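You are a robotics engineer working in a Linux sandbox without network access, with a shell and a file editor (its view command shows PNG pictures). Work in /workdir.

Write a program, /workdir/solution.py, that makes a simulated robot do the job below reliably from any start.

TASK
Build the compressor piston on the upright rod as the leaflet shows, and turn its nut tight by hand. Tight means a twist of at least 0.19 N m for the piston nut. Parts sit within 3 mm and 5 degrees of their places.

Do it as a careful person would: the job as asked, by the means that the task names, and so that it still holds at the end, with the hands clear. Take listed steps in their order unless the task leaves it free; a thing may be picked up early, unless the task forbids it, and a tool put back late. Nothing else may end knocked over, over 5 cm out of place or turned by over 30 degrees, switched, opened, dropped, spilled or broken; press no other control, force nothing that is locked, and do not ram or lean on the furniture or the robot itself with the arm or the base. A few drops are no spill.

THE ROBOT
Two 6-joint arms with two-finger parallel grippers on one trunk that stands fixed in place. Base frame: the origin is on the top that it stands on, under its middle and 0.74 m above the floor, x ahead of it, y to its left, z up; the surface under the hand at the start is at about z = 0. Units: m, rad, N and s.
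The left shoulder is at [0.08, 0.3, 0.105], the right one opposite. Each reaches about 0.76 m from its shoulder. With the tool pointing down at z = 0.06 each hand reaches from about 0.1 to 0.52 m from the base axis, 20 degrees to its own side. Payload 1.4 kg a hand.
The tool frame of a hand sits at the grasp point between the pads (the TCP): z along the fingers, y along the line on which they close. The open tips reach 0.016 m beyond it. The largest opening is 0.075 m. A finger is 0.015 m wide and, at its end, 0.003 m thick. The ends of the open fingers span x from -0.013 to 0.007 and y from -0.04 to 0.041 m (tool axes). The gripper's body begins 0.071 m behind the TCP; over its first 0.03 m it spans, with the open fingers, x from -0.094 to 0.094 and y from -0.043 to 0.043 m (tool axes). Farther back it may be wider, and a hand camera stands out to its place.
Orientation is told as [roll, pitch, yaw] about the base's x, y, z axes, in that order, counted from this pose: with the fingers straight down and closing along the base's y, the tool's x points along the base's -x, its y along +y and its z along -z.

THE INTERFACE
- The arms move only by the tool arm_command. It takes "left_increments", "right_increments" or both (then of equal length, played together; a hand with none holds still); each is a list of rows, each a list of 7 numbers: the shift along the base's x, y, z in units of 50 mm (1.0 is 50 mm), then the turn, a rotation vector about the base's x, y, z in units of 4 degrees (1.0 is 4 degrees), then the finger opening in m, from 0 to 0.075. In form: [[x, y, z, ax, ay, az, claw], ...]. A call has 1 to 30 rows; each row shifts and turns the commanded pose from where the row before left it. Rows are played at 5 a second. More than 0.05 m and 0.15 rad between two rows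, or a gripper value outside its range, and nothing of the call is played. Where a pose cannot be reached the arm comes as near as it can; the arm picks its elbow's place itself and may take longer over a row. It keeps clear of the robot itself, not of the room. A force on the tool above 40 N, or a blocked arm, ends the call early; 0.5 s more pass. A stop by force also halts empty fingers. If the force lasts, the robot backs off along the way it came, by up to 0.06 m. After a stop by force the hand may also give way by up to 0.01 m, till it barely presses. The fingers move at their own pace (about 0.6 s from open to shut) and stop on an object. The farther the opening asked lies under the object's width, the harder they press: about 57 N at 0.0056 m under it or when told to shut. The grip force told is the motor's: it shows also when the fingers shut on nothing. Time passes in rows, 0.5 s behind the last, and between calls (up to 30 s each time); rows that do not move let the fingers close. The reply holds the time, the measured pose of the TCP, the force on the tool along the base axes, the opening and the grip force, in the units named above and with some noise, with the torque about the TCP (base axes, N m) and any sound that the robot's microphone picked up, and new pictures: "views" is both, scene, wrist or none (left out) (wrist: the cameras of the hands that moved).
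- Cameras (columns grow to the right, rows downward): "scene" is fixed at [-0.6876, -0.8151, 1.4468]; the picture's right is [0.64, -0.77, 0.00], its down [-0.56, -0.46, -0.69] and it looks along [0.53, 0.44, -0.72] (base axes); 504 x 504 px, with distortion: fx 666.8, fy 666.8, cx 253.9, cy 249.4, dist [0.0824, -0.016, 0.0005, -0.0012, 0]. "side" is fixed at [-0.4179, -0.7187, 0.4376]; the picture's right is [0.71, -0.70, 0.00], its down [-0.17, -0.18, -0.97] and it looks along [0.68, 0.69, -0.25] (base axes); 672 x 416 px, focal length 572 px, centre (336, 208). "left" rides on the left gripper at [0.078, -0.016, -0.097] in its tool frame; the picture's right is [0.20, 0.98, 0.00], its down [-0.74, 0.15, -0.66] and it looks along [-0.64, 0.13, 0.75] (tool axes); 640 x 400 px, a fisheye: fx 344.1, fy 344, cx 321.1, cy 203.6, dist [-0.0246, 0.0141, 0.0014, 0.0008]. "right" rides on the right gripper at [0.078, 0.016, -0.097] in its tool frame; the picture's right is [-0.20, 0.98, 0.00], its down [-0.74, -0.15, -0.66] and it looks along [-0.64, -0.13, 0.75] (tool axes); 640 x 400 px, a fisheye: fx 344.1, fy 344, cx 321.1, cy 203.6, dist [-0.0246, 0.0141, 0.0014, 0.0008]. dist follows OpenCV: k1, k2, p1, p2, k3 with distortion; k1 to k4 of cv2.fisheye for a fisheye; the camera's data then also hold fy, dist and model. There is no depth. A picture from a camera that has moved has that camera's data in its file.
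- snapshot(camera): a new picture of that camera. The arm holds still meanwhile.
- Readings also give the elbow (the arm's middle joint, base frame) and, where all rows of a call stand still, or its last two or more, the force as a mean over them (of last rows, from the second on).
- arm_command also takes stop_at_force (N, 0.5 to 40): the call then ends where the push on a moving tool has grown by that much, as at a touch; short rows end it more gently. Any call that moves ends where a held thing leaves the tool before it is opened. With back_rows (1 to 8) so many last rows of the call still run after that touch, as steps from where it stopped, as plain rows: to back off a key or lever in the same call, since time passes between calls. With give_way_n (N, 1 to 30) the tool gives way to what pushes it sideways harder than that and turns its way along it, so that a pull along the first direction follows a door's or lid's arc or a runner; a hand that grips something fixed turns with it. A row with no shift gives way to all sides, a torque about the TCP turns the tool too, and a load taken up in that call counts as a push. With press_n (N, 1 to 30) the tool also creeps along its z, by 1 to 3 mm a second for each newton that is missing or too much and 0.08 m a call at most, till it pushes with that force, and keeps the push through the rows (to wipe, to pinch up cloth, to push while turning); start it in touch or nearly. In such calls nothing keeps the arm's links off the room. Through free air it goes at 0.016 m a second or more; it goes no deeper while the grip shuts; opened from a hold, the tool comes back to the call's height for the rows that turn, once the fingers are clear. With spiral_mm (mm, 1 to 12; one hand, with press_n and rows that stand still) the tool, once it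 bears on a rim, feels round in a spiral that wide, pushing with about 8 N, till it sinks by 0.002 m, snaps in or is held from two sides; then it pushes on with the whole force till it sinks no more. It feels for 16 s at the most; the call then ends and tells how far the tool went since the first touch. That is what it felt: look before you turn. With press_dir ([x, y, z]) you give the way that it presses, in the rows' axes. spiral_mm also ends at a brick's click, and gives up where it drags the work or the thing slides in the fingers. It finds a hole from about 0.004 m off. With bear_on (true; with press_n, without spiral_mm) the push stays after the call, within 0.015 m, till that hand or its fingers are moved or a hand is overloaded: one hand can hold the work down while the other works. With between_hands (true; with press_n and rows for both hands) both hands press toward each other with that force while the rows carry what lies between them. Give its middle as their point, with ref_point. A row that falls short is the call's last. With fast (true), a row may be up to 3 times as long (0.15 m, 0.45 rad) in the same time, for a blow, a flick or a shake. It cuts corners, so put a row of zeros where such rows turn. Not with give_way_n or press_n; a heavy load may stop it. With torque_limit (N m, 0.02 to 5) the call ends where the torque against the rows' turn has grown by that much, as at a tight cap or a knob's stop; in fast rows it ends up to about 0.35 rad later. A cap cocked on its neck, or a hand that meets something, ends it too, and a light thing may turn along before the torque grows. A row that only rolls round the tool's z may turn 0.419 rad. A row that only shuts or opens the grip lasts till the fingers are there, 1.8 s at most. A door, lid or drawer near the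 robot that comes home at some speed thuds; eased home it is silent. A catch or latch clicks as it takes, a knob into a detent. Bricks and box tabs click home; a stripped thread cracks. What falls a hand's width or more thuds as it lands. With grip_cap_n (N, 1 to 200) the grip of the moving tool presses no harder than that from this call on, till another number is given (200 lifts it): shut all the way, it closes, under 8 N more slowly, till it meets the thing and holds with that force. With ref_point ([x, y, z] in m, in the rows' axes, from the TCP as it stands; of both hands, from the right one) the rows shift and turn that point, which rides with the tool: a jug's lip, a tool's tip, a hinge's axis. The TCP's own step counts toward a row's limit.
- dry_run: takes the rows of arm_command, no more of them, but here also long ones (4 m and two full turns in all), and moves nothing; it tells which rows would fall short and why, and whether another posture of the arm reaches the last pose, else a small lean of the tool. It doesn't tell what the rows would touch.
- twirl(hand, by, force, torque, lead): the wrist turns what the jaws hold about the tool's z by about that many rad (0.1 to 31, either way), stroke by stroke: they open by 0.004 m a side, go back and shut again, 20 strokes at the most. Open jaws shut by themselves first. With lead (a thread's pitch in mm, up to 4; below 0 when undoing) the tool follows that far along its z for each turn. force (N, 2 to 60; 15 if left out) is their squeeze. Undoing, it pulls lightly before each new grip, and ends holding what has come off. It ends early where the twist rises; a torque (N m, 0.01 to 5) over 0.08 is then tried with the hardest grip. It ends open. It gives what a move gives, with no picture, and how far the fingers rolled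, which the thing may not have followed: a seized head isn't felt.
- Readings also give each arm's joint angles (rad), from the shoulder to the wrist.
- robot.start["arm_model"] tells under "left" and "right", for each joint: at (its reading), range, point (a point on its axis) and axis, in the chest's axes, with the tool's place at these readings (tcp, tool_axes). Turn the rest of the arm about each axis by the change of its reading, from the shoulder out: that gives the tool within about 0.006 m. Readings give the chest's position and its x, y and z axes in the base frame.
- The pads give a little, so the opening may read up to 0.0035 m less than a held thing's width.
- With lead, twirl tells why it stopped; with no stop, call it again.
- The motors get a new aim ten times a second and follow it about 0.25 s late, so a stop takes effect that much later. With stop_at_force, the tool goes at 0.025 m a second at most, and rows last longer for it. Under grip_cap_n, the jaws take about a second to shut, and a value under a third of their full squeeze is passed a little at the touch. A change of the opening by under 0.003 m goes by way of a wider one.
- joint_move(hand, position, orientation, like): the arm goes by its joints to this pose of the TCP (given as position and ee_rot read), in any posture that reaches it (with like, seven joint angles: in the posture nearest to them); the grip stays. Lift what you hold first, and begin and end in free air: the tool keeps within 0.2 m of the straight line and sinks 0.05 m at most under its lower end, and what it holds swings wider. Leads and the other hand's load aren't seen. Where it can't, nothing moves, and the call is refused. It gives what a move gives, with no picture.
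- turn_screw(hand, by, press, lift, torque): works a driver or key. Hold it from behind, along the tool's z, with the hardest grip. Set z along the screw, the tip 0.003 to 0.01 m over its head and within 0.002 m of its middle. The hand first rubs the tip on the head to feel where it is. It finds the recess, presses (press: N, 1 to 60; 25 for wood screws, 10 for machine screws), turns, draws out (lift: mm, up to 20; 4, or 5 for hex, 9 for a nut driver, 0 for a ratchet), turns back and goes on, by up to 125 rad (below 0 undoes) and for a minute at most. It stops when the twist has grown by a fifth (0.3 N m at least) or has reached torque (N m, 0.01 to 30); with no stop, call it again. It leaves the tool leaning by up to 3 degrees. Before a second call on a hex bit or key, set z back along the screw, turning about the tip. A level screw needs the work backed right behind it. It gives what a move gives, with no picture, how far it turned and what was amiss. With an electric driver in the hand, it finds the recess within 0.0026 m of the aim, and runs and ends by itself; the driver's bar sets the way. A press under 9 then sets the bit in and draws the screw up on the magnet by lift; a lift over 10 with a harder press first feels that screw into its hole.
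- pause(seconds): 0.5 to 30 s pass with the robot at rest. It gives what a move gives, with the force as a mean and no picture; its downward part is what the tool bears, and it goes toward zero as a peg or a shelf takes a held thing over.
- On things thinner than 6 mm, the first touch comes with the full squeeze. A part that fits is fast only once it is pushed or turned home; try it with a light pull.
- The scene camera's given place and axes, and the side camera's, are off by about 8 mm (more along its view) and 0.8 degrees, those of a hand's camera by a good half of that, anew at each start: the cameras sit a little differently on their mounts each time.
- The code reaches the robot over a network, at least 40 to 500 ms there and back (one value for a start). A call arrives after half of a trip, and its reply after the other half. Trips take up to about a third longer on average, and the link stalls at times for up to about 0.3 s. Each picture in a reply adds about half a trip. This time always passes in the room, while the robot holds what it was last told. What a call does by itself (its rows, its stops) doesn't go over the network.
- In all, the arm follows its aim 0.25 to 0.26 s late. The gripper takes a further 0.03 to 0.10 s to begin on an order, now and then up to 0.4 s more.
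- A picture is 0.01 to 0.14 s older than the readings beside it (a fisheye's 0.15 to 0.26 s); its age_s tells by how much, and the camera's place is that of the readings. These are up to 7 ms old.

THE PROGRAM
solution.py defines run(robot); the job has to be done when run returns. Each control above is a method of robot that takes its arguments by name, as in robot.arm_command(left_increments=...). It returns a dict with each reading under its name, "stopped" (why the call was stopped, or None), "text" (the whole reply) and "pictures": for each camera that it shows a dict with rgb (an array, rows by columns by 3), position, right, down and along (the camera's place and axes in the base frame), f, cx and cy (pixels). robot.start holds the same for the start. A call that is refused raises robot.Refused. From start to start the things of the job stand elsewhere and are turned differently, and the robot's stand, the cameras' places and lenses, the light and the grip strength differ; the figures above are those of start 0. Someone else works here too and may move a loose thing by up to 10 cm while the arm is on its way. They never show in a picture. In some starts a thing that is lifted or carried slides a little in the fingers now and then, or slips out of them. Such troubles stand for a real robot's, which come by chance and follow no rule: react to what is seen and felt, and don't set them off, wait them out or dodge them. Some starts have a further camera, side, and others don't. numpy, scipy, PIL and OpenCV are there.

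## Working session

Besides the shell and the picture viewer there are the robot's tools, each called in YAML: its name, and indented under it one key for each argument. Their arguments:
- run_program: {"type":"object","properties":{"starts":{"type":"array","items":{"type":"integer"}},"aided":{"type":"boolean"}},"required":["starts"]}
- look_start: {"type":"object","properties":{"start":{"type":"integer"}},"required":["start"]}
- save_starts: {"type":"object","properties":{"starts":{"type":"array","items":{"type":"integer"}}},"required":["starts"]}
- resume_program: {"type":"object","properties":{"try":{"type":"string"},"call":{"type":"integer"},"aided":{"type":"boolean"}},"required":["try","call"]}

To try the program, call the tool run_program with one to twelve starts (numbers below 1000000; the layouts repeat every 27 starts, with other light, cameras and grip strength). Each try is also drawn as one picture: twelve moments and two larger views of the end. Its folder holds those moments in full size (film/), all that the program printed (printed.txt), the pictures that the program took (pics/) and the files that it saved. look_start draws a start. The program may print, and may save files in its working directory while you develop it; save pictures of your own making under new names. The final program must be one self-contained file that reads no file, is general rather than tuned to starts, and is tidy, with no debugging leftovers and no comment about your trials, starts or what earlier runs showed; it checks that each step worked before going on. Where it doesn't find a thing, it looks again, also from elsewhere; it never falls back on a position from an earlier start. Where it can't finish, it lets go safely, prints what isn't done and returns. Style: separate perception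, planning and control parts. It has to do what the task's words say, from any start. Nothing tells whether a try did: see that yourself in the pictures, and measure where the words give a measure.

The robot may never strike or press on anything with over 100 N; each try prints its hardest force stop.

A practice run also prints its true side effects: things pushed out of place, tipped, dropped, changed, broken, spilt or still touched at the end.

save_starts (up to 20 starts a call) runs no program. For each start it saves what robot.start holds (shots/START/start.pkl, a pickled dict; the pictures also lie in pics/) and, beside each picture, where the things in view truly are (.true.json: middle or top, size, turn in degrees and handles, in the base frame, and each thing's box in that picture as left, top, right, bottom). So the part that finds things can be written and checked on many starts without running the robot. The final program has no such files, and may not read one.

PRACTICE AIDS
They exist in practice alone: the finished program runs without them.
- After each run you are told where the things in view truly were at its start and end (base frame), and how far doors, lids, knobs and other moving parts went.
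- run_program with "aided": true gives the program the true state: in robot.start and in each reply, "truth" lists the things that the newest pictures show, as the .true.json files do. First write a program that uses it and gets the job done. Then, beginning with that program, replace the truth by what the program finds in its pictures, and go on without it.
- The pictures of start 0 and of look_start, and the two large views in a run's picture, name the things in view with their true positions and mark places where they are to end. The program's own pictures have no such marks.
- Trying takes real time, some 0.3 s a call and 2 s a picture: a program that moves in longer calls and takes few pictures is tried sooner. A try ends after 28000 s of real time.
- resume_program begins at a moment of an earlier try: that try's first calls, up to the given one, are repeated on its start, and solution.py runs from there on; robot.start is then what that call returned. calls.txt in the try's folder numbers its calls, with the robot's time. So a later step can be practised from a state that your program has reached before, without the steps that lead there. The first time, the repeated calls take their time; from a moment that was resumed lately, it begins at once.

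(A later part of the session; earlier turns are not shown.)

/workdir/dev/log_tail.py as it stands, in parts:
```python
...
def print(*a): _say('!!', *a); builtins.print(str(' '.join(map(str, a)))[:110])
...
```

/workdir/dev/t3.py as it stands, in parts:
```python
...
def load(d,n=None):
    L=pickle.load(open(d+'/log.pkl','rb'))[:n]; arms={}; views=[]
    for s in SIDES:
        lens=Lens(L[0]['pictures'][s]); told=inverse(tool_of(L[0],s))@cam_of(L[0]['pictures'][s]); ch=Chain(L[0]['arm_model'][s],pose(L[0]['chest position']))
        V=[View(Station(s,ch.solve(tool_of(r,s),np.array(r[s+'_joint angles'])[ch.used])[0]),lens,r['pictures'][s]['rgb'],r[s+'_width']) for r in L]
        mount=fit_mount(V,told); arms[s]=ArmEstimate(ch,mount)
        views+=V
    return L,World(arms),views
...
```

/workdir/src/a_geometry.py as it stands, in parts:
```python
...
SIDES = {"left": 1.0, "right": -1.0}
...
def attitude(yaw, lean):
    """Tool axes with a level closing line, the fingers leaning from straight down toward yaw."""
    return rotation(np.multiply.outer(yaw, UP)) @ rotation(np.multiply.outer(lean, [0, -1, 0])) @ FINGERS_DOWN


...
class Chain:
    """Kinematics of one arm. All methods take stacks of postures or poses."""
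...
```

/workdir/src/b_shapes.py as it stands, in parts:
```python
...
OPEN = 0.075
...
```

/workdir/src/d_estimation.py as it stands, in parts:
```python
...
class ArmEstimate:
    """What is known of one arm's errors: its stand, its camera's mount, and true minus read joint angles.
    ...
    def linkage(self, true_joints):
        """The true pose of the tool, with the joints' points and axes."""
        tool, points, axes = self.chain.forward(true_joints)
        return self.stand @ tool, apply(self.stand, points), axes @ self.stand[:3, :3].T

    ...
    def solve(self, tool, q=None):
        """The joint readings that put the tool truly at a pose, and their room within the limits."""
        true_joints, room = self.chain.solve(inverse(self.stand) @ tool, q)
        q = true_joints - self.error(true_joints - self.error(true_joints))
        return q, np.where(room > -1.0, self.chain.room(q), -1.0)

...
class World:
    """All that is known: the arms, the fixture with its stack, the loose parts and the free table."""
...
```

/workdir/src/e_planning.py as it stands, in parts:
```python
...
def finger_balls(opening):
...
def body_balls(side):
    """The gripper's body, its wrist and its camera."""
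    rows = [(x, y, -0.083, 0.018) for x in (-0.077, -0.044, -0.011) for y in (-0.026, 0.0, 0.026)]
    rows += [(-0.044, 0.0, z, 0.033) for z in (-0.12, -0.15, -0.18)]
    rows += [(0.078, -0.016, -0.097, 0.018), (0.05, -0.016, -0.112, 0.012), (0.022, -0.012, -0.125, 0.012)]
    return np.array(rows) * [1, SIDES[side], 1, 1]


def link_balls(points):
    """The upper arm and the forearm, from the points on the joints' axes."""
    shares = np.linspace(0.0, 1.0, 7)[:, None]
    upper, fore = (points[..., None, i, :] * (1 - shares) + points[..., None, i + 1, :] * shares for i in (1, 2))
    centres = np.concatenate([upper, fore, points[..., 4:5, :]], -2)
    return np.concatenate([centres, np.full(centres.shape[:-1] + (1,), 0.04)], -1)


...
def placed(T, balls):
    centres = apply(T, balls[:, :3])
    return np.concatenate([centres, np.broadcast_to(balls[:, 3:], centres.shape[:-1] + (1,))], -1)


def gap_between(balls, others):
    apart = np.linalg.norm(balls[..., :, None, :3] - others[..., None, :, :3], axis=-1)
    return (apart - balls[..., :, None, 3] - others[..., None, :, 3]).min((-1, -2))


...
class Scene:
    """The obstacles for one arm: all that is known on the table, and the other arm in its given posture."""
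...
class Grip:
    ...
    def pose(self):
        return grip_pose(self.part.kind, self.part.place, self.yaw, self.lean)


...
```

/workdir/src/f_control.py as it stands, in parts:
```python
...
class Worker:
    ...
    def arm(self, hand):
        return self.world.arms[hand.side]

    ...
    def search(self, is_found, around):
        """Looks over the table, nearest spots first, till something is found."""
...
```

```bash
cd /workdir && ls runs; ls runs/010_start2; cat runs/010_start2/dev.txt | head -150; cat dev/off.py dev/show.py dev/t14.py dev/tr.py
```

```text
002_start1
003_start0
004_start0
005_start0
006_start0
006_start1
006_start10
006_start11
006_start12
006_start14
006_start17
006_start2
006_start3
006_start4
006_start5
006_start8
007_start0
007_start1
007_start2
008_start0
008_start2
009_start0
009_start2
010_start0
010_start2
calls.txt
dev.txt
film
film.png
log.pkl
pics
printed.txt
solution.py
views.pkl
SURVEY 
SEARCH 
SEARCH 
PICK tall carrier left at [484.4 127.2] lean 0.84 yaw -0.39 score -1.1
  #9 t49 r F[ 0  0 -1] Tz-0.03 w75.1 lag[ 0 -1 -2 -4  8 -5]  
  #10 t52 l F[1 0 1] Tz-0.02 w59.0 lag[ 0  1  4  5 -3  2]  
  #11 t52 l F[0 0 0] Tz0.01 w59.0 lag[ 0  1  4  3 -3  2] pic 
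   view found 2  shift [-0.2  1.2 -0.5]
  #12 t55 l F[ 0 -1  0] Tz-0.03 w59.0 lag[-2  3  1  8  4  1]  
  #13 t56 l F[-1  1  0] Tz-0.01 w59.0 lag[-1  2  2  8  1  0]  
  #14 t57 l F[ 0  0 -1] Tz0.03 w59.0 lag[-1  2  2  7  1 -1] pic 
   view found 1  shift [ 0.9 -0.4 -0.9]
  #15 t59 l F[1 1 1] Tz0.01 w59.0 lag[ 0  2  3  4 -6 -5]  
  #16 t60 l F[0 0 0] Tz0.01 w59.0 lag[ 1  2  2 -1 -6 -2]  
  #17 t60 l F[-1  1  0] Tz-0.01 w59.0 lag[ 0  1  1 -4 -4  2]  
  #18 t61 l F[0 0 0] Tz0.01 w59.0 lag[-1  1  0  0  2  3]  
  #19 t62 l F[0 0 0] Tz-0.03 w59.0 lag[-1  1  0 -1  2  0]  
  #20 t63 l F[0 0 0] Tz-0.03 w38.6 lag[-1  1  0  2  2  3]  
  #21 t65 l F[ 0  0 -2] Tz0.02 w38.6 lag[-3  2 -9 12 22  4]  
  #22 t66 l F[ 0  0 -1] Tz-0.02 w38.6 lag[-3  2 -9 13 24  4] pic 
   aloft l sup 0.95 seen 0.85 moved [-0.2 -0.   0. ] [ 0.5 -0. ]
   view found 1  shift [-0.5 -0.3 -0.1]
CARRY_OVER 
  #23 t69 l F[ 0 -1  1] Tz-0.05 w38.6 lag[ 0  2 -4 11 11  7] part[ -0.1   2.3 190.9] tilt[ 0.6 -0.6]  
  #24 t72 r F[0 1 0] Tz0.00 w75.1 lag[ 0 -1  1 -3  3 -8]  
LINE_UP 
  #25 t73 l F[ 1 -1  0] Tz0.01 w38.6 lag[-1  2 -4 15 16  2] part[ -1.3   0.1 188. ] tilt[ 0.1 -0.2]  
  #26 t74 l F[ 0 -1  0] Tz-0.01 w38.6 lag[-1  2 -4 19 19  1] part[ -0.3  -0.  181.4] tilt[ 0.2 -0.2]  
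   aloft l sup 0.90 seen 0.85 moved [-0.3  0.2  0.1] [-0.1  0.1]
   aloft r sup 0.94 seen 0.83 moved [1.  2.  2.1] [0.2 0.3]
   #27 TRI [  0.4  -1.  179.8] [ 0.2 -0.1] moved [ 0.9 -0.8 -1.6] chi [17.7  3.6  0.9  1.3] TRUE [335.  49. 180.] tilt 0
  #28 t77 l F[0 0 0] Tz-0.01 w38.6 lag[-2  2 -5 15 15  2] part[ -0.7   0.4 178.1] tilt[-0.3  0.2]  
  #29 t78 l F[ 0  1 -2] Tz-0.04 w38.6 lag[-3  2 -4 12 10 -3] part[ -0.9  -0.6 177.4] tilt[-0.2  0.2]  
  #30 t79 l F[0 0 0] Tz0.01 w38.6 lag[-2  2 -4 15 13  0] part[  0.8   0.5 175. ] tilt[ 0.1 -0.2]  
  #31 t80 l F[0 0 0] Tz0.01 w38.6 lag[-1  1 -4 16 10  2] part[  0.9  -0.9 175. ] tilt[-0.2 -0.1]  
  #32 t80 l F[ 1 -1  0] Tz-0.02 w38.6 lag[-1  1 -4 15 11  2] part[  0.8  -0.8 175.1] tilt[0.  0.1]  
  #33 t81 l F[0 0 0] Tz0.01 w38.6 lag[-1  1 -4 13 11  2] part[ -0.    0.6 174.8] tilt[0.  0.1]  
  #34 t82 l F[ 0  0 -1] Tz0.00 w38.6 lag[-1  1 -3 13  9  0] part[ -0.1   0.2 174.8] tilt[-0.1 -0. ]  
SLIDE_DOWN 
  #35 t83 l F[ 0  1 -1] Tz0.02 w38.6 lag[-1  2 -4 14 12 -2] part[ -0.4   0.4 169.8] tilt[ 0.2 -0. ]  
  #36 t84 l F[ 0 -1  0] Tz-0.01 w38.6 lag[-2  2 -4 19 14 -2] part[ -1.3   0.3 163.3] tilt[ 0.3 -0.3]  
  #37 t85 l F[0 0 0] Tz0.01 w38.6 lag[-2  2 -5 21 16  1] part[ -1.1   0.4 154.1] tilt[ 0.4 -0.4]  
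  #38 t86 l F[1 0 0] Tz-0.01 w38.6 lag[-1  1 -4 17 11  0] part[ -0.3   0.1 144.7] tilt[ 0.1 -0.2]  
  #39 t88 l F[1 0 0] Tz-0.03 w38.6 lag[-1  2 -3 16 11  0] part[ -0.1   0.3 132.3] tilt[ 0.1 -0.2]  
  #40 t89 l F[ 0 -1  0] Tz-0.02 w38.6 lag[-1  2 -2 13  8  0] part[ -0.4   0.3 118.7] tilt[-0.1  0. ]  
  #41 t90 l F[-1  0  1] Tz0.01 w38.6 lag[-1  2 -2 14  9  0] part[ -0.1   0.4 103.9] tilt[ 0. -0.]  
  #42 t91 l F[0 0 0] Tz0.00 w38.6 lag[-1  2 -1 12  5  1] part[-0.   0.5 89.4] tilt[-0.2  0.1]  
  #43 t92 l F[ 0  0 -1] Tz0.01 w38.6 lag[-1  2 -3 14  9  2] part[ 0.2  0.8 73.2] tilt[ 0. -0.]  
  #44 t94 l F[0 2 1] Tz-0.03 w38.6 lag[-1  1 -1 14  9  0] part[ 0.  -0.2 66.7] tilt[ 0. -0.]  
   aloft l sup 0.94 seen 0.79 moved [-0.2  0.4  0. ] [-0.1 -0.5]
   aloft r sup 0.77 seen 0.68 moved [ 1.1 -0.9 -0.5] [ 0.  -0.1]
   #45 TRI [ 0.3  0.  66.5] [-0.5 -0.4] moved [ 0.3  0.1 -0.2] chi [6.  3.8 7.7 1.2] TRUE [335.  50.  66.] tilt 0
LET_GO 
  #46 t97 l F[-1  0  1] Tz0.00 w74.5 lag[ 1  0  0  6 -2 -1]  
  #47 t98 l F[ 0  0 -1] Tz0.01 w74.5 lag[ 0 -1 -2  6 -2 -2]  
   aloft l sup 0.85 seen 0.94 moved [ 0.4 -0.8  0.2] [0.1 1.2]
   aloft r sup 0.77 seen 0.93 moved [-0.3  0.3  0.4] [-0.1 -1.4]
   #48 TRI [ 0.3 -0.3 66.3] [0.2 0.7] moved [ 0.4 -0.3  0.3] chi [4.4 3.7 1.5 2.8] TRUE [335.  50.  66.] tilt 0
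SEARCH 
PICK rider band right at [207.5 137.7] lean 0.78 yaw 1.25 score -1.4
  #49 t105 l F[-1 -1 -1] Tz-0.03 w74.5 lag[-2  0 -2  2  6 -5]  
  #50 t107 r F[0 0 1] Tz0.04 w71.1 lag[ 0 -1  1 -2 -2  6]  
  #51 t108 r F[0 0 0] Tz0.03 w71.1 lag[ 0 -2  1 -3 -2  6] pic 
   view found 4 fix shift [-0.2  0.2 -1.4]
  #52 t110 r F[-1 -2  0] Tz0.03 w71.1 lag[-2 -4  0 -8  0  7]  
  #53 t111 r F[-1 -2  0] Tz0.00 w71.1 lag[-1 -2  2 -4 -3  0]  
  #54 t112 r F[0 0 1] Tz0.01 w71.1 lag[-2 -1  3  0 -4  1] pic 
   view found 3 fix shift [-0.2  0.2 -0.3]
  #55 t114 r F[0 0 0] Tz0.03 w71.1 lag[-1 -1  3  2 -5 -4]  
  #56 t115 r F[0 0 0] Tz-0.01 w71.1 lag[ 0  0  3  1 -4 -5]  
  #57 t116 r F[0 0 0] Tz-0.02 w71.1 lag[ 0  0  3  1 -3 -4]  
  #58 t117 r F[ 0 -1  0] Tz-0.04 w71.1 lag[ 0  0  1 -2 -1 -5]  
  #59 t118 r F[ 0  2 -1] Tz0.03 w71.1 lag[ 0  0  0 -1 -3 -2]  
  #60 t120 r F[0 0 0] Tz-0.01 w50.5 lag[ 0 -1 -1 -4 -2 -2]  
  #61 t121 r F[-1  0  0] Tz-0.05 w50.5 lag[ -1  -1  -5 -15   2   1]  
  #62 t122 r F[ 0  0 -1] Tz0.01 w50.5 lag[ -1  -1  -5 -16   1  -2] pic 
   aloft r sup 0.94 seen 0.80 moved [-1.7 -1.  -0.2] [0.1 1.1]
   view found 2 fix shift [-0.7  0.  -0. ]
CARRY_OVER 
  #63 t126 r F[1 1 0] Tz-0.06 w50.5 lag[ -1   0  -3 -11   4   0] part[ -1.2  -0.6 191.3] tilt[0.2 0.6]  
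  #64 t129 l F[ 1 -1  0] Tz0.00 w74.5 lag[ 1  1  0  1 -1 -1]  
   aloft r sup 0.96 seen 0.80 moved [ 0.  -0.1  0.1] [ 0.2 -0.3]
   aloft l sup 0.94 seen 0.74 moved [-0.6  0.8 -0.4] [-2.1  1.1]
   #65 TRI [ -0.2  -0.4 190.9] [0.  0.5] moved [ 1.6  0.3 -1.7] chi [ 8.6  1.3  9.5 25.8] TRUE [335.  51. 191.] tilt 1
LINE_UP 
  #66 t132 r F[0 0 1] Tz-0.03 w50.5 lag[-1  0  3 -7 -2  0] part[  0.6   0.3 106.6] tilt[-0.3 -0.1]  
  #67 t133 r F[0 0 1] Tz-0.03 w50.5 lag[-1  0  3 -6 -3  3] part[-0.4  0.3 95.3] tilt[-0.  -0.1]  
   aloft r sup 0.93 seen 0.72 moved [-0.3 -0.1 -0.1] [ 0.5 -0.2]
   aloft l sup 0.92 seen 0.46 moved [ 1.9  2.7 -0.2] [-1.4 -0.6]
   #68 TRI [ 0.   2.4 95.1] [-0.1 -0.7] moved [ 0.3  1.8 -0.2] chi [16.6  4.5 21.3  6.6] TRUE [335.  52.  95.] tilt 1
  #69 t136 r F[0 0 0] Tz0.01 w50.5 lag[-1  1  3  3 -5  3] part[ 0.   1.2 92.2] tilt[ 0.  -0.5]  
  #70 t137 r F[0 1 0] Tz-0.06 w50.5 lag[-1  1  2  5  0  3] part[-0.6  0.1 89.3] tilt[ 0.3 -0.1]  
  #71 t138 r F[0 0 0] Tz0.00 w50.5 lag[-2  0  1 -3  6  1] part[-0.5 -1.5 87. ] tilt[0.3 0.5]  
  #72 t139 r F[2 2 0] Tz0.04 w50.5 lag[-1  0  0 -3  5 -2] part[ 0.9  0.1 87.9] tilt[-0. -0.]  
  #73 t140 r F[-1 -1  0] Tz-0.01 w50.5 lag[ 0  0  0 -3  5 -4] part[ 0.5  0.4 87.6] tilt[-0. -0.]  
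  #74 t141 r F[0 1 1] Tz0.00 w50.5 lag[-1  1  0 -3  4 -4] part[-0.4  1.  88. ] tilt[-0. -0.]  
  #75 t141 r F[0 0 0] Tz-0.01 w50.5 lag[-1  1 -2 -5  6 -5] part[ 0.2 -0.7 86.6] tilt[0.1 0.1]  
SLIDE_DOWN 
  #76 t142 r F[2 1 2] Tz-0.02 w50.5 lag[-1  0  0 -5  6 -3] part[ 0.1 -0.4 86. ] tilt[ 0. -0.]  
  #77 t143 r F[-1  1  0] Tz0.00 w50.5 lag[-1  0  1  0  2 -1] part[ 0.1 -0.6 80.8] tilt[-0.2 -0.3]  
  #78 t144 r F[ 0 -1  0] Tz-0.02 w50.5 lag[-1  0  2  0  1 -2] part[ 0.1 -0.8 74.6] tilt[-0.3 -0.3]  
   aloft r sup 0.87 seen 0.73 moved [-1.  -0.8 -0.1] [0.9 0.2]
   aloft l sup 0.91 seen 0.42 moved [-2.2  2.6  1.9] [-0.6 -0.5]
   #79 TRI [-0.5 -0.8 74.7] [ 0.5 -0.5] moved [-0.7 -0.   0.1] chi [ 5.7  3.7  8.  15.4] TRUE [335.  49.  75.] tilt 1
!! rider band: it did not go home, so it is lifted and lined up anew
  #80 t148 r F[-1 -1 -1] Tz-0.04 w50.5 lag[-1 -1 -4 -8 11  0] part[ -0.8  -1.  101.2] tilt[0.6 0.5]  
LINE_UP 
  #81 t149 r F[1 0 0] Tz-0.01 w50.5 lag[ 1  0 -2 -3 10  0] part[  2.    1.1 104.7] tilt[-0.1 -0.2]  
  #82 t150 r F[0 0 1] Tz0.04 w50.5 lag[ 0 -1  1 -5  7 -2] part[-0.7 -1.2 97.3] tilt[-0.2  0.1]  
   aloft r sup 0.93 seen 0.72 moved [-1.9 -2.   0.5] [0.2 0.5]
   aloft l sup 0.83 seen 0.44 moved [ 2.9  1.8 -0.2] [-1.9 -0.6]
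   #83 TRI [ 0.9 -2.  97.3] [-0.6  0.2] moved [ 1.6 -0.8 -0. ] chi [11.9  3.5 26.3 12.1] TRUE [336.  48.  97.] tilt 1
  #84 t154 r F[0 0 0] Tz0.02 w50.5 lag[ 0 -1  2 -5  3  0] part[ 0.2  0.  93.5] tilt[-0.2 -0. ]  
  #85 t154 r F[2 1 1] Tz-0.02 w50.5 lag[ 0 -1  2 -3 -3  2] part[-0.2  0.5 90.4] tilt[-0.3 -0.1]  
  #86 t155 r F[-1  0 -1] Tz0.02 w50.5 lag[-1 -1 -1 -7  3  3] part[-1.2 -0.6 85.2] tilt[0.3 0.3]  
  #87 t156 r F[0 0 0] Tz0.01 w50.5 lag[-1 -2 -3 -9  5  2] part[ 0.1 -0.4 86.6] tilt[0.1 0.1]  
SLIDE_DOWN 
  #88 t157 r F[ 2  1 -1] Tz0.02 w50.5 lag[-1  0  0 -6  3  3] part[ 0.1  1.4 86.9] tilt[-0.1 -0.2]  
  #89 t158 r F[-1 -1  3] Tz0.00 w50.5 lag[ 0  0  5  2 -3  3] part[ 1.2  1.8 86.1] tilt[-0.5 -0.6]  
   aloft r sup 0.96 seen 0.71 moved [-1.7 -2.2  0.2] [0.3 0.6]
   aloft l sup 0.94 seen 0.45 moved [0.7 3.5 0.3] [-1.3 -1.3]
   #90 TRI [ 0.8  2.  86.3] [-0.8 -0.5] moved [-0.5  0.1  0.1] chi [ 2.1  4.  23.1 12.4] TRUE [336.  52.  86.] tilt 1
!! rider band: it did not go home, so it is lifted and lined up anew
  #91 t162 r F[ 0 -1 -2] Tz-0.04 w50.5 lag[ -2  -2  -5 -13   7   5] part[-2.2 -2.6 97.6] tilt[0.5 0.8]  
LINE_UP 
  #92 t163 r F[ 1  0 -1] Tz0.05 w50.5 lag[ -3  -2  -5 -17   9   5] part[ -0.5   0.5 102.1] tilt[0.2 0.3]  
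  #93 t164 r F[ 0  1 -1] Tz-0.02 w50.5 lag[-1  0 -1 -9  3  4] part[ 1.3  2.2 99.8] tilt[-0.3 -0.5]  
   aloft r sup 0.95 seen 0.71 moved [-1.7 -2.8  0.3] [0.5 0.7]
   aloft l sup 0.78 seen 0.48 moved [1.7 3.3 0.1] [-1.3 -1. ]
   #94 TRI [ 1.1  2.3 99.6] [-0.4 -0.3] moved [-0.3  0.1 -0.2] chi [20.4  6.4 33.5 13.2] TRUE [336.  53. 100.] tilt 1
  #95 t167 r F[-1 -1 -2] Tz0.02 w50.5 lag[-2  0 -1 -8 -1  5] part[-0.3  0.1 91.8] tilt[-0.2 -0.1]  
  #96 t168 r F[ 0  0 -1] Tz-0.04 w50.5 lag[ 0 -1  1 -1  0  2] part[ 2.  -1.1 91.8] tilt[ 0.1 -0.4]  
  #97 t169 r F[-1 -2  0] Tz0.01 w50.5 lag[ 1 -1  1  0 -1  3] part[ 0.2  0.3 89.2] tilt[-0.1 -0. ]  
SLIDE_DOWN 
  #98 t170 r F[1 0 0] Tz-0.02 w50.5 lag[1 0 2 0 0 4] part[-0.1  0.2 85.1] tilt[ 0.1 -0. ]  
  #99 t171 r F[ 1 -1  0] Tz0.01 w50.5 lag[ 0  0  5  4 -2  7] part[-0.4  0.7 82.2] tilt[-0.  -0.2]  
  #100 t172 r F[0 0 1] Tz0.04 w50.5 lag[ 0  0  3  2 -1  6] part[-0.3  1.  72.2] tilt[ 0.1 -0.1]  
   aloft r sup 0.91 seen 0.72 moved [-1.4 -1.2  1. ] [-0.4 -1.1]
   aloft l sup 0.93 seen 0.42 moved [ 2.1  1.3 -1.1] [ 0.  -0.1]
   #101 TRI [ 0.4  0.5 72.8] [-0.4 -1.4] moved [ 0.8 -0.5  0.6] chi [ 1.4  4.8 15.1  5.2] TRUE [336.  50.  72.] tilt 1
LET_GO 
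  #102 t176 r F[ 1 -1  1] Tz0.01 w75.0 lag[ 0 -1  1  3  0  0]  
  #103 t178 r F[1 0 0] Tz-0.03 w75.0 lag[ 1 -1 -4 -1  5 -1]  
   aloft r sup 0.98 seen 0.85 moved [-0.3 -1.2  0.9] [-0.4 -0.5]
   aloft l sup 0.95 seen 0.86 moved [-0.4  1.9 -0.2] [0.4 0.6]
   #104 TRI [ 0.8  0.3 72.2] [-0.6 -0.5] moved [0.8 0.3 0.2] chi [ 2.8  2.8 10.6  5.9] TRUE [336.  50.  72.] tilt 0
SEARCH 
PICK short carrier left at [183.6 -53.8] lean 0.78 yaw -1.24 score -0.6
  #105 t185 r F[0 0 0] Tz-0.04 w75.0 lag[ 0 -1 -2  3  3  1]  
  #106 t187 l F[1 0 0] Tz-0.02 w58.4 lag[ 3  0  0 -1 -2  8]  
import sys,pickle,glob,time; sys.path.insert(0,'/workdir')
from solution import *
np.set_printoptions(precision=2,suppress=True,linewidth=200)
def tool_of(r,s): return pose(r[s+'_position'],Rotation.from_euler('xyz',r[s+'_ee_rot']).as_matrix()@FINGERS_DOWN)
def cam_of(p): return pose(p['position'],Rotation.from_matrix(np.array([p['right'],p['down'],p['along']]).T).as_matrix())
def draw(view,items,sc=1.5):
    im=cv2.resize(view.rgb[:,:,::-1],None,fx=sc,fy=sc,interpolation=cv2.INTER_CUBIC)
    for solids,T,col in items:
        for u in view.project(visible_edges(view,solids,T)[0]): 
            x,y=np.round((u+.5)*sc-.5).astype(int); im[y,x]=col
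    return np.ascontiguousarray(im[::-1,::-1])
BYNAME={k.name:k for k in KINDS}
def load_world(f):
    w=pickle.load(open(f,'rb'))
    for t in w.parts+[s.thing for s in w.sightings]:
        if t.kind: t.kind=BYNAME[t.kind.name]
    w.stack=[(BYNAME[k.name],z) for k,z in w.stack]
    return w
# show.py rundir call [call...] : draws the program's beliefs on logged pictures
from off import *
d=sys.argv[1]; L=pickle.load(open(d+'/log.pkl','rb')); V={'%d%s'%(v[0],v[1][0]):v for v in pickle.load(open(d+'/views.pkl','rb'))}
def pic(i,s): p=dict(L[i]['pictures'][s]); p['rgb']=cv2.imdecode(p['rgb'],1); return p
def view_of(key):
    i,s,cam,fix,stack,held,mount,parts=V[key]; p=pic(i,s); v=View(Station(s,None,cam),Lens(p),p['rgb'],L[i][s+'_width']).develop(mount); return v
if __name__=='__main__':
    ims=[]; crop='c' in sys.argv; bare='b' in sys.argv
    for i in [k for a in sys.argv[2:] for k in V if k==a or k[:-1]==a]:
        _,s,cam,fix,stack,held,mount,parts=V[i]; v=view_of(i)
        items=[(FIXTURE+[x for k,z in stack for x in lifted(BYNAME[k].solids,z)],fix,(0,255,255))]+[(BYNAME[k].solids,T,(0,255,0)) for k,T in parts]
        if held: items.append((BYNAME[held[0]].solids,cam@held[1],(255,0,255)))
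        im=draw(v,[] if bare else items,2.0 if crop else 1.0)
        if crop:
            c=(v.lens.size-v.lens.project(held[1][:3,3] if held else apply(inverse(mount),[[0,0,0.02]])[0]))*2; x,y=int(np.clip(c[0],190,1090)),int(np.clip(c[1],130,500)); im=im[y-130:y+170,x-190:x+190]
        ims.append(cv2.putText(np.ascontiguousarray(im),str(i),(5,18),0,.6,(0,255,255),2))
    n=4 if crop else 2
    while len(ims)%n and len(ims)>n: ims.append(ims[0]*0)
    cv2.imwrite('dev/t.png',np.vstack([np.hstack(ims[i:i+n]) for i in range(0,len(ims),n)]))
from off import *
import json
def truth_world(i):
    T={}
    for f in glob.glob('/workdir/shots/%d/pics/*.true.json'%i):
        d=json.load(open(f))
        for t in (d if isinstance(d,list) else d['things']): T[tuple(t['centre'])]=t
    return T
for f in sorted(glob.glob('dev/w_start*.pkl'))[int(sys.argv[1])::2]:
    w=load_world(f); out=[]; t0=time.time(); at={s:parked_posture(w,s) for s in SIDES}; legs=''
    if not w.loose(END_PLATE): w.parts.append(Thing(END_PLATE,np.array([.144,.27,0])))
    for k in LEAFLET_ORDER:
        g=plan_grips(w,k); tag=''
        if not g:
            g=plan_grips(w,k,False); tag='RELOC'
            if not g: out.append('NONE'+str(w.loose(k)[0].place)); w.parts.remove(w.loose(k)[0]); w.stack.append((k,w.seat_of(k))); continue
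            g0=g[0]; w.parts.remove(g0.part); hold=usual_hold(k,g0.lean); T=plan_set_down(working_scene(w,g0.side),k,hold)
            tag+='%s %.2f %s'%(g0.side[0],g0.lean,g0.part.place[:2]); w.parts.append(Thing.at(k,T@hold)); g=plan_grips(w,k)
        g=g[0]; sc=working_scene(w,g.side); arm=w.arms[g.side]
        r=plan_route(sc,at[g.side],arm.solve(backed_off(g.pose))[0],opening_for(k)); legs+=str(len(r)) if r else 'X'
        w.parts.remove(g.part); sc=working_scene(w,g.side); hold=usual_hold(k,g.lean); yaw,s=plan_mounting(sc,k,hold)
        top=arm.solve(carrying(hold,w.fixture.place+(ROD_TOP+HOVER)*UP,yaw))[0]
        r=plan_route(sc,arm.solve(shifted(g.pose,RAISE*UP))[0],top,k.grip_width,load_balls(k,hold)); legs+=(str(len(r)) if r else 'X')+' '
        at={s:parked_posture(w,s) for s in SIDES}; at[g.side]=top
        out.append('%s%s%.2f/%.1f/%.1f'%(tag,g.side[0],g.lean,g.yaw-arm.chain.bearing(g.part.place),g.score))
        if k is NUT: out.append('span %.0f'%np.degrees(np.subtract(*plan_strokes(sc,hold))))
        w.stack.append((k,w.seat_of(k)))
    print(f[6:-4],' '.join(out),'|',legs,'%.0fs'%(time.time()-t0))
# truth of things near the rod at each picture
import pickle,sys,numpy as np
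L=pickle.load(open(sys.argv[1]+'/log.pkl','rb')); a,b=int(sys.argv[2]),int(sys.argv[3])
for i,r in enumerate(L):
    if a<=i<=b and r['pictures']:
        print(i,[(t['name'],t['centre'],t['tilt'],t['yaw']) for t in r.get('truth',[]) if t['centre'][2]>0.015 and t['name']!='leaflet'][-int(sys.argv[4]) if len(sys.argv)>4 else 0:])
```

View /workdir/start0/pics/000_scene.png

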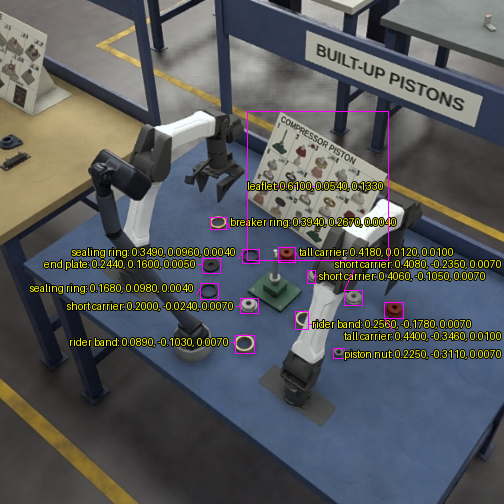

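```bash
cd /workdir && export OMP_NUM_THREADS=1; tail -12 runs/010_start0/dev.txt; cat dev/t10.py; python - <<'E'
import pickle,numpy as np
L=pickle.load(open('runs/010_start0/log.pkl','rb'))
print(L[-1]['text'][:1500]); print(len(L[-1]['args']['right_increments']))
print(L[0]['arm_model']['right'])
D=pickle.load(open('runs/006_start0/dry.pkl','rb')); print(len(D)); print(D[0])
E
cat runs/010_start0/calls.txt | tail -3; cat runs/010_start0/printed.txt | tail -20
```

```text
   aloft r sup 0.80 seen 0.94 moved [-0.8 -1.4  0.9] [0.5 1.1]
   aloft l sup 0.83 seen 0.91 moved [ 2.4 -0.9 -2.1] [-1.1  0.8]
   #43 TRI [ 0.1 -0.1 66.4] [0.2 1.5] moved [ 0.  -0.4  0.4] chi [ 4.6  6.4  8.2 11.7] TRUE [285. -50.  66.] tilt 0
SEARCH 
PICK rider band right at [ 259.2 -177.8] lean 0.78 yaw 0.35 score -1.4
  #44 t100 l F[0 1 1] Tz0.03 w75.0 lag[0 0 1 8 3 1]  
  #45 t102 r F[1 2 0] Tz0.06 w70.5 lag[ 2  2  2  0 -7  5]  
  #46 t102 r F[0 0 1] Tz0.00 w70.5 lag[ 2  2  2  0 -7  7] pic 
   view found 5 fix shift [-1.1  0.8 -0.5]
  #47 t106 r F[0 0 0] Tz0.02 w70.5 lag[0 0 0 0 0 0]  right hand out of reach, approached as far as the arm can: row 1 (row 1: the arm would meet the robot's body; short by 0.011 m and 0.0 rad)
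!! rider band: the right arm's move ended early: right hand out of reach, approached as far as the arm can: row 1 (row 1: the arm would meet the robot's body; short by 0.011 m and 0.0 rad)
!! Not done: the right arm's move ended early: right hand out of reach, approached as far as the arm can: row 1 (row 1: the arm would meet the robot's body; short by 0.011 m and 0.0 rad)from off import *
import re
L=pickle.load(open('shots/0/start.pkl','rb')); arms={s:ArmEstimate(Chain(L['arm_model'][s],pose(L['chest position'])),np.eye(4)) for s in SIDES}
w=World(arms); S=Scene(w,'left',arms['right'].chain.home)
for lean,dy,z,t in pickle.load(open('runs/006_start0/dry.pkl','rb')):
    m=re.search(r'\(row (\d+): (.{14})',t)
    if not m or 'arm would' not in m.group(2): continue
    n=int(m.group(1)); T=pose([[0.42-0.01*(k-1),.3,z] for k in (n-3,n-2,n-1,n)],attitude(dy,lean)); q,room=arms['left'].solve(T)
    print(lean,dy,z,n,S.clearance(q,OPEN)*1000,room[-1].round(2))
time_s: 106.3
left_position: [0.3236, 0.3958, 0.2203]
left_ee_rot: [0.019, -0.384, 0.4]
left_force: [-0.2, 0.0, 0.6]
left_wrist_torque: [0.01, 0.0, -0.01]
left_width: 0.075
left_grasp_force: 0.1
left_joint angles: [-0.332, -0.089, 0.0, 1.529, 1.319, 1.614, 0.063]
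left_elbow: [0.0588, 0.298, 0.369]
right_position: [0.2373, -0.1883, 0.0527]
right_ee_rot: [-0.022, -0.754, 0.376]
right_force: [0.0, 0.5, 0.5]
right_wrist_torque: [-0.02, 0.0, 0.02]
right_width: 0.0705
right_grasp_force: 0.1
right_joint angles: [0.707, -0.794, 0.0, 2.726, 0.489, 1.817, 0.248]
right_elbow: [-0.0673, -0.4113, 0.288]
right hand out of reach, approached as far as the arm can: row 1 (row 1: the arm would meet the robot's body; short by 0.011 m and 0.0 rad)
right joints allow a turn about the tool's z of: [1.92, 0.0]
chest position: [-0.0001, 0.0001, 0.105]
chest axes: [[1.0, 0.0, 0.0], [0.0, 1.0, 0.0], [0.0, 0.0, 1.0]]
2
{'at': [0.00698, 0.46461, 0.0, 1.28229, 1.43396, 1.56678, 0.00628], 'range': [[-2.58309, 3.01942], [-1.53589, 2.05949], [0.0, 0.0], [0.03491, 3.05433], [-1.53589, 1.53589], [0.03491, 3.10669], [-2.05949, 2.05949]], 'point': [[0.06, -0.3, -0.0409], [0.08, -0.2998, 0.0], [0.08, -0.2998, 0.0], [0.1983, -0.299, 0.2361], [0.45, -0.2973, 0.2522], [0.4866, -0.297, 0.1767], [0.4457, -0.2972, 0.143]], 'axis': [[0.0, 0.0, 1.0], [-0.007, 1.0, 0.0], [0.0, 0.0, 0.0], [-0.007, 1.0, 0.0], [-0.007, 1.0, 0.0], [-0.9992, -0.007, 0.0392], [-0.0393, 0.0037, -0.9992]], 'slides': [False, False, False, False, False, False, False], 'tcp': [0.3966, -0.2967, 0.0138], 'tool_axes': [[-0.9992, -0.0007, 0.0393], [-0.0005, 1.0, 0.0037], [-0.0393, 0.0037, -0.9992]]}
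48
(0, 0, 0.02, "left hand would fall short: row 21, 22, 23, 24, 25, 26, 27, 28, 29, 30 (row 21: the arm would meet the robot's body; short by 0.004 m and 0.0 rad; no clear posture reaches the last pose from here)")
45 101.5 s arm_command
46 102.4 s arm_command
47 106.3 s arm_command
rider band: the right arm's move ended early: right hand out of reach, approached as far as the arm can: row 1
Not done: the right arm's move ended early: right hand out of reach, approached as far as the arm can: row 1 (
built 1 sim 106 real 136 cpu 67 calls 48
```

```bash
cd /workdir && export OMP_NUM_THREADS=1; cat > dev/t17.py <<'E'
from off import *
import re
L=pickle.load(open('shots/0/start.pkl','rb')); arms={s:ArmEstimate(Chain(L['arm_model'][s],pose(L['chest position'])),np.eye(4)) for s in SIDES}
w=World(arms); S=Scene(w,'left',arms['right'].chain.home)
def parts(arm,side,q):
    tool,points,_=arm.linkage(q); links,body=link_balls(points),placed(tool,body_balls(side)); f=placed(tool,finger_balls(OPEN)[::3])
    co=np.concatenate([body,f],-2); sh=np.array([[*arm.chain.base[:2], z, 0.06] for z in (0.02, 0.07)])
    return np.array([gap_between(co,sh),gap_between(co,links[..., :5, :]),gap_between(body[...,9:12,:],sh),gap_between(body[...,9:12,:],links[..., :5, :])])*1000
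for lean,dy,z,t in pickle.load(open('runs/006_start0/dry.pkl','rb')):
    m=re.search(r'\(row (\d+): (.{14})',t)
    if not m: continue
    n=int(m.group(1)); T=pose([0.42-0.01*(n-1),.3,z],attitude(dy,lean)); q,room=arms['left'].solve(T)
    print(lean,dy,z,n,m.group(2),parts(arms['left'],'left',q).round(),round(room,2) if np.ndim(room)==0 and 0 else room,q)
R=pickle.load(open('runs/010_start0/log.pkl','rb'))
for r in R[-2:]:
    q=np.array(r['right_joint angles'])[[0,1,3,4,5,6]]; print(parts(arms['right'],'right',q),q, r['right_position'])
print(R[-1]['args'])
E
python dev/t17.py
```

```text
0 0 0.02 21 the arm would  [ 18.   7. 123. 114.] 0.633553382607183 [ 0.   -0.17  2.41  0.9   1.57  0.  ]
0 0 0.08 25 the arm would  [ 38.  -5. 116.  98.] 0.3089597946383036 [ 0.   -0.42  2.33  1.23  1.57  0.  ]
0 0 0.2 1 joint 4 at its [284. 102. 382. 209.] -0.35168055406953713 [0.   0.7  0.55 1.89 1.57 0.  ]
0 0.5 0.02 27 the arm would  [ 2.  1. 64. 52.] 0.4519179352671552 [-0.15 -0.47  2.6   1.01  1.57  0.35]
0 0.5 0.08 29 the arm would  [ 5.  6. 84. 65.] 0.2082114972896043 [-0.18 -0.61  2.43  1.33  1.57  0.32]
0 0.5 0.2 1 joint 4 at its [298. 131. 378. 209.] -0.31709309958791443 [-0.05  0.65  0.63  1.85  1.57  0.45]
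0 1.0 0.02 26 the arm would  [ 8. 19. 63. 51.] 0.4483242691048068 [-0.27 -0.47  2.61  1.01  1.57  0.73]
0 1.0 0.08 27 the arm would  [ 5. -2. 90. 72.] 0.2316988695516895 [-0.29 -0.57  2.41  1.3   1.57  0.71]
0 1.0 0.2 1 joint 4 at its [285. 160. 367. 208.] -0.2502536827713344 [-0.1   0.56  0.8   1.79  1.57  0.9 ]
0 -0.5 0.02 22 the arm would  [ 13.   3. 109. 100.] 0.5956321545177006 [ 0.11 -0.23  2.46  0.92  1.57 -0.39]
0 -0.5 0.08 26 the arm would  [ 33.  -5. 106.  87.] 0.28125736927023914 [ 0.14 -0.48  2.36  1.25  1.57 -0.36]
0 -0.5 0.2 1 joint 4 at its [286. 110. 378. 209.] -0.3170487267669686 [ 0.05  0.65  0.63  1.85  1.57 -0.45]
0.3 0 0.02 18 the arm would  [ 13.  12. 118. 109.] 0.5154206796919771 [ 0.   -0.37  2.54  0.67  1.57  0.  ]
0.3 0 0.08 21 the arm would  [ 21.   2. 123. 106.] 0.527291392886138 [ 0.   -0.56  2.4   1.01  1.57  0.  ]
0.3 0 0.2 26 joint 4 at its [102.  32. 190. 138.] -0.016721281498120577 [ 0.   -0.64  1.93  1.55  1.57  0.  ]
0.3 0.5 0.02 25 the arm would  [-2.  9. 55. 41.] 0.3633775736284681 [ 0.03 -0.72  2.69  0.91  1.72  0.51]
0.3 0.5 0.08 29 the arm would  [ 6.  3. 69. 49.] 0.2282497666721004 [ 0.05 -0.92  2.5   1.31  1.73  0.53]
0.3 0.5 0.2 24 joint 4 at its [103.  70. 198. 143.] -0.005004499927701911 [ 0.03 -0.56  1.9   1.54  1.72  0.51
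0.3 1.0 0.02 25 the arm would  [11. 13. 53. 39.] 0.3887839659984609 [ 0.05 -0.66  2.67  0.99  1.83  1.03]
0.3 1.0 0.08 26 the arm would  [11.  1. 86. 66.] 0.2641929464780832 [ 0.06 -0.73  2.45  1.27  1.83  1.04]
0.3 1.0 0.2 19 joint 4 at its [128. 103. 223. 158.] -0.010690138737523114 [ 0.03 -0.35  1.79  1.55  1.83  1.01
0.3 -0.5 0.02 20 the arm would  [ 4.  6. 99. 89.] 0.47329522393544554 [-0.02 -0.45  2.58  0.75  1.42 -0.5 ]
0.3 -0.5 0.08 23 the arm would  [ 19.   3. 108.  89.] 0.4412854191680782 [-0.03 -0.64  2.42  1.09  1.42 -0.51]
0.3 -0.5 0.2 24 joint 4 at its [109.  46. 198. 143.] -0.0048694602637777695 [-0.03 -0.56  1.9   1.54  1.42 -0.
0.6 0 0.02 17 the arm would  [ 6. 22. 88. 72.] 0.30100214070514975 [ 0.   -0.66  2.75  0.45  1.57  0.  ]
0.6 0 0.08 17 the arm would  [ 16.   6. 122. 106.] 0.5259700625839772 [ 0.   -0.71  2.53  0.72  1.57  0.  ]
0.6 0.5 0.02 21 the arm would  [18. 32. 59. 46.] 0.2816092128758161 [ 0.25 -0.8   2.77  0.7   1.96  0.65]
0.6 0.5 0.08 27 the arm would  [ 7.  5. 60. 40.] 0.24988047126774338 [ 0.51 -1.05  2.56  1.29  2.07  0.92]
0.6 0.5 0.2 27 joint 4 at its [ 87.  66. 171. 124.] -0.06815387551898455 [ 0.51 -0.82  2.01  1.6   2.07  0.92]
0.6 1.0 0.02 24 the arm would  [15. 13. 45. 31.] 0.3541844513281691 [ 0.46 -0.66  2.7   1.02  2.17  1.43]
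0.6 1.0 0.08 25 the arm would  [11.  8. 78. 59.] 0.20398063508946684 [ 0.5  -0.72  2.48  1.33  2.17  1.48]
0.6 1.0 0.2 20 joint 4 at its [123.  96. 205. 146.] -0.019861560932719735 [ 0.34 -0.46  1.89  1.56  2.15  1.29
0.6 -0.5 0.02 20 the arm would  [-5. 12. 68. 54.] 0.2958604864605725 [-0.23 -0.74  2.76  0.65  1.19 -0.63]
0.6 -0.5 0.08 19 the arm would  [ 15.   5. 110.  93.] 0.5405361795022121 [-0.21 -0.72  2.51  0.87  1.19 -0.62]
0.6 -0.5 0.2 27 joint 4 at its [ 91.  42. 171. 124.] -0.06747714122309256 [-0.51 -0.82  2.01  1.6   1.07 -0.92
0.73 0 0.02 19 the arm would  [-15.  10.  52.  34.] 0.1699662170217282 [ 0.   -0.97  2.88  0.5   1.57  0.  ]
0.73 0 0.08 16 the arm would  [ 16.  11. 115.  96.] 0.4406983317075839 [ 0.   -0.8   2.61  0.6   1.57  0.  ]
0.73 0.5 0.02 21 the arm would  [19. 27. 46. 30.] 0.21738772154929986 [ 0.39 -0.91  2.84  0.7   2.12  0.74]
0.73 0.5 0.08 26 the arm would  [ 2.  2. 55. 36.] 0.22491913179082546 [ 0.74 -1.04  2.59  1.31  2.25  1.13]
0.73 0.5 0.2 26 joint 4 at its [ 89.  62. 166. 119.] -0.09941140171866447 [ 0.74 -0.83  2.05  1.64  2.25  1.13
0.73 1.0 0.02 25 the arm would  [ 2.  3. 31. 17.] 0.3135322158251499 [ 0.7  -0.6   2.72  1.14  2.29  1.75]
0.73 1.0 0.08 24 the arm would  [17. 17. 78. 59.] 0.17972243639506957 [ 0.64 -0.64  2.49  1.36  2.3   1.67]
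0.73 1.0 0.2 19 joint 4 at its [131. 101. 203. 144.] -0.020516125949869624 [ 0.45 -0.44  1.92  1.56  2.29  1.4
0.73 -0.5 0.02 20 the arm would  [-5. 14. 54. 38.] 0.22542987885795585 [-0.35 -0.85  2.83  0.63  1.04 -0.71]
0.73 -0.5 0.08 18 the arm would  [ 14.  10. 105.  88.] 0.4783445332012195 [-0.3  -0.77  2.58  0.78  1.07 -0.65
0.73 -0.5 0.2 26 joint 4 at its [ 79.  39. 166. 119.] -0.09869856877977234 [-0.73 -0.83  2.05  1.63  0.89 -1.1
[20.46 26.73 95.59 77.69] [ 0.72 -0.81  2.71  0.52  1.82  0.25] [0.2341, -0.1878, 0.0584]
[22.37 30.6  93.8  76.37] [ 0.71 -0.79  2.73  0.49  1.82  0.25] [0.2373, -0.1883, 0.0527]
{'right_increments': [[0.18285543127869758, 0.04441867653467296, -0.30295757539072365, -0.01085160295547346, 0
```

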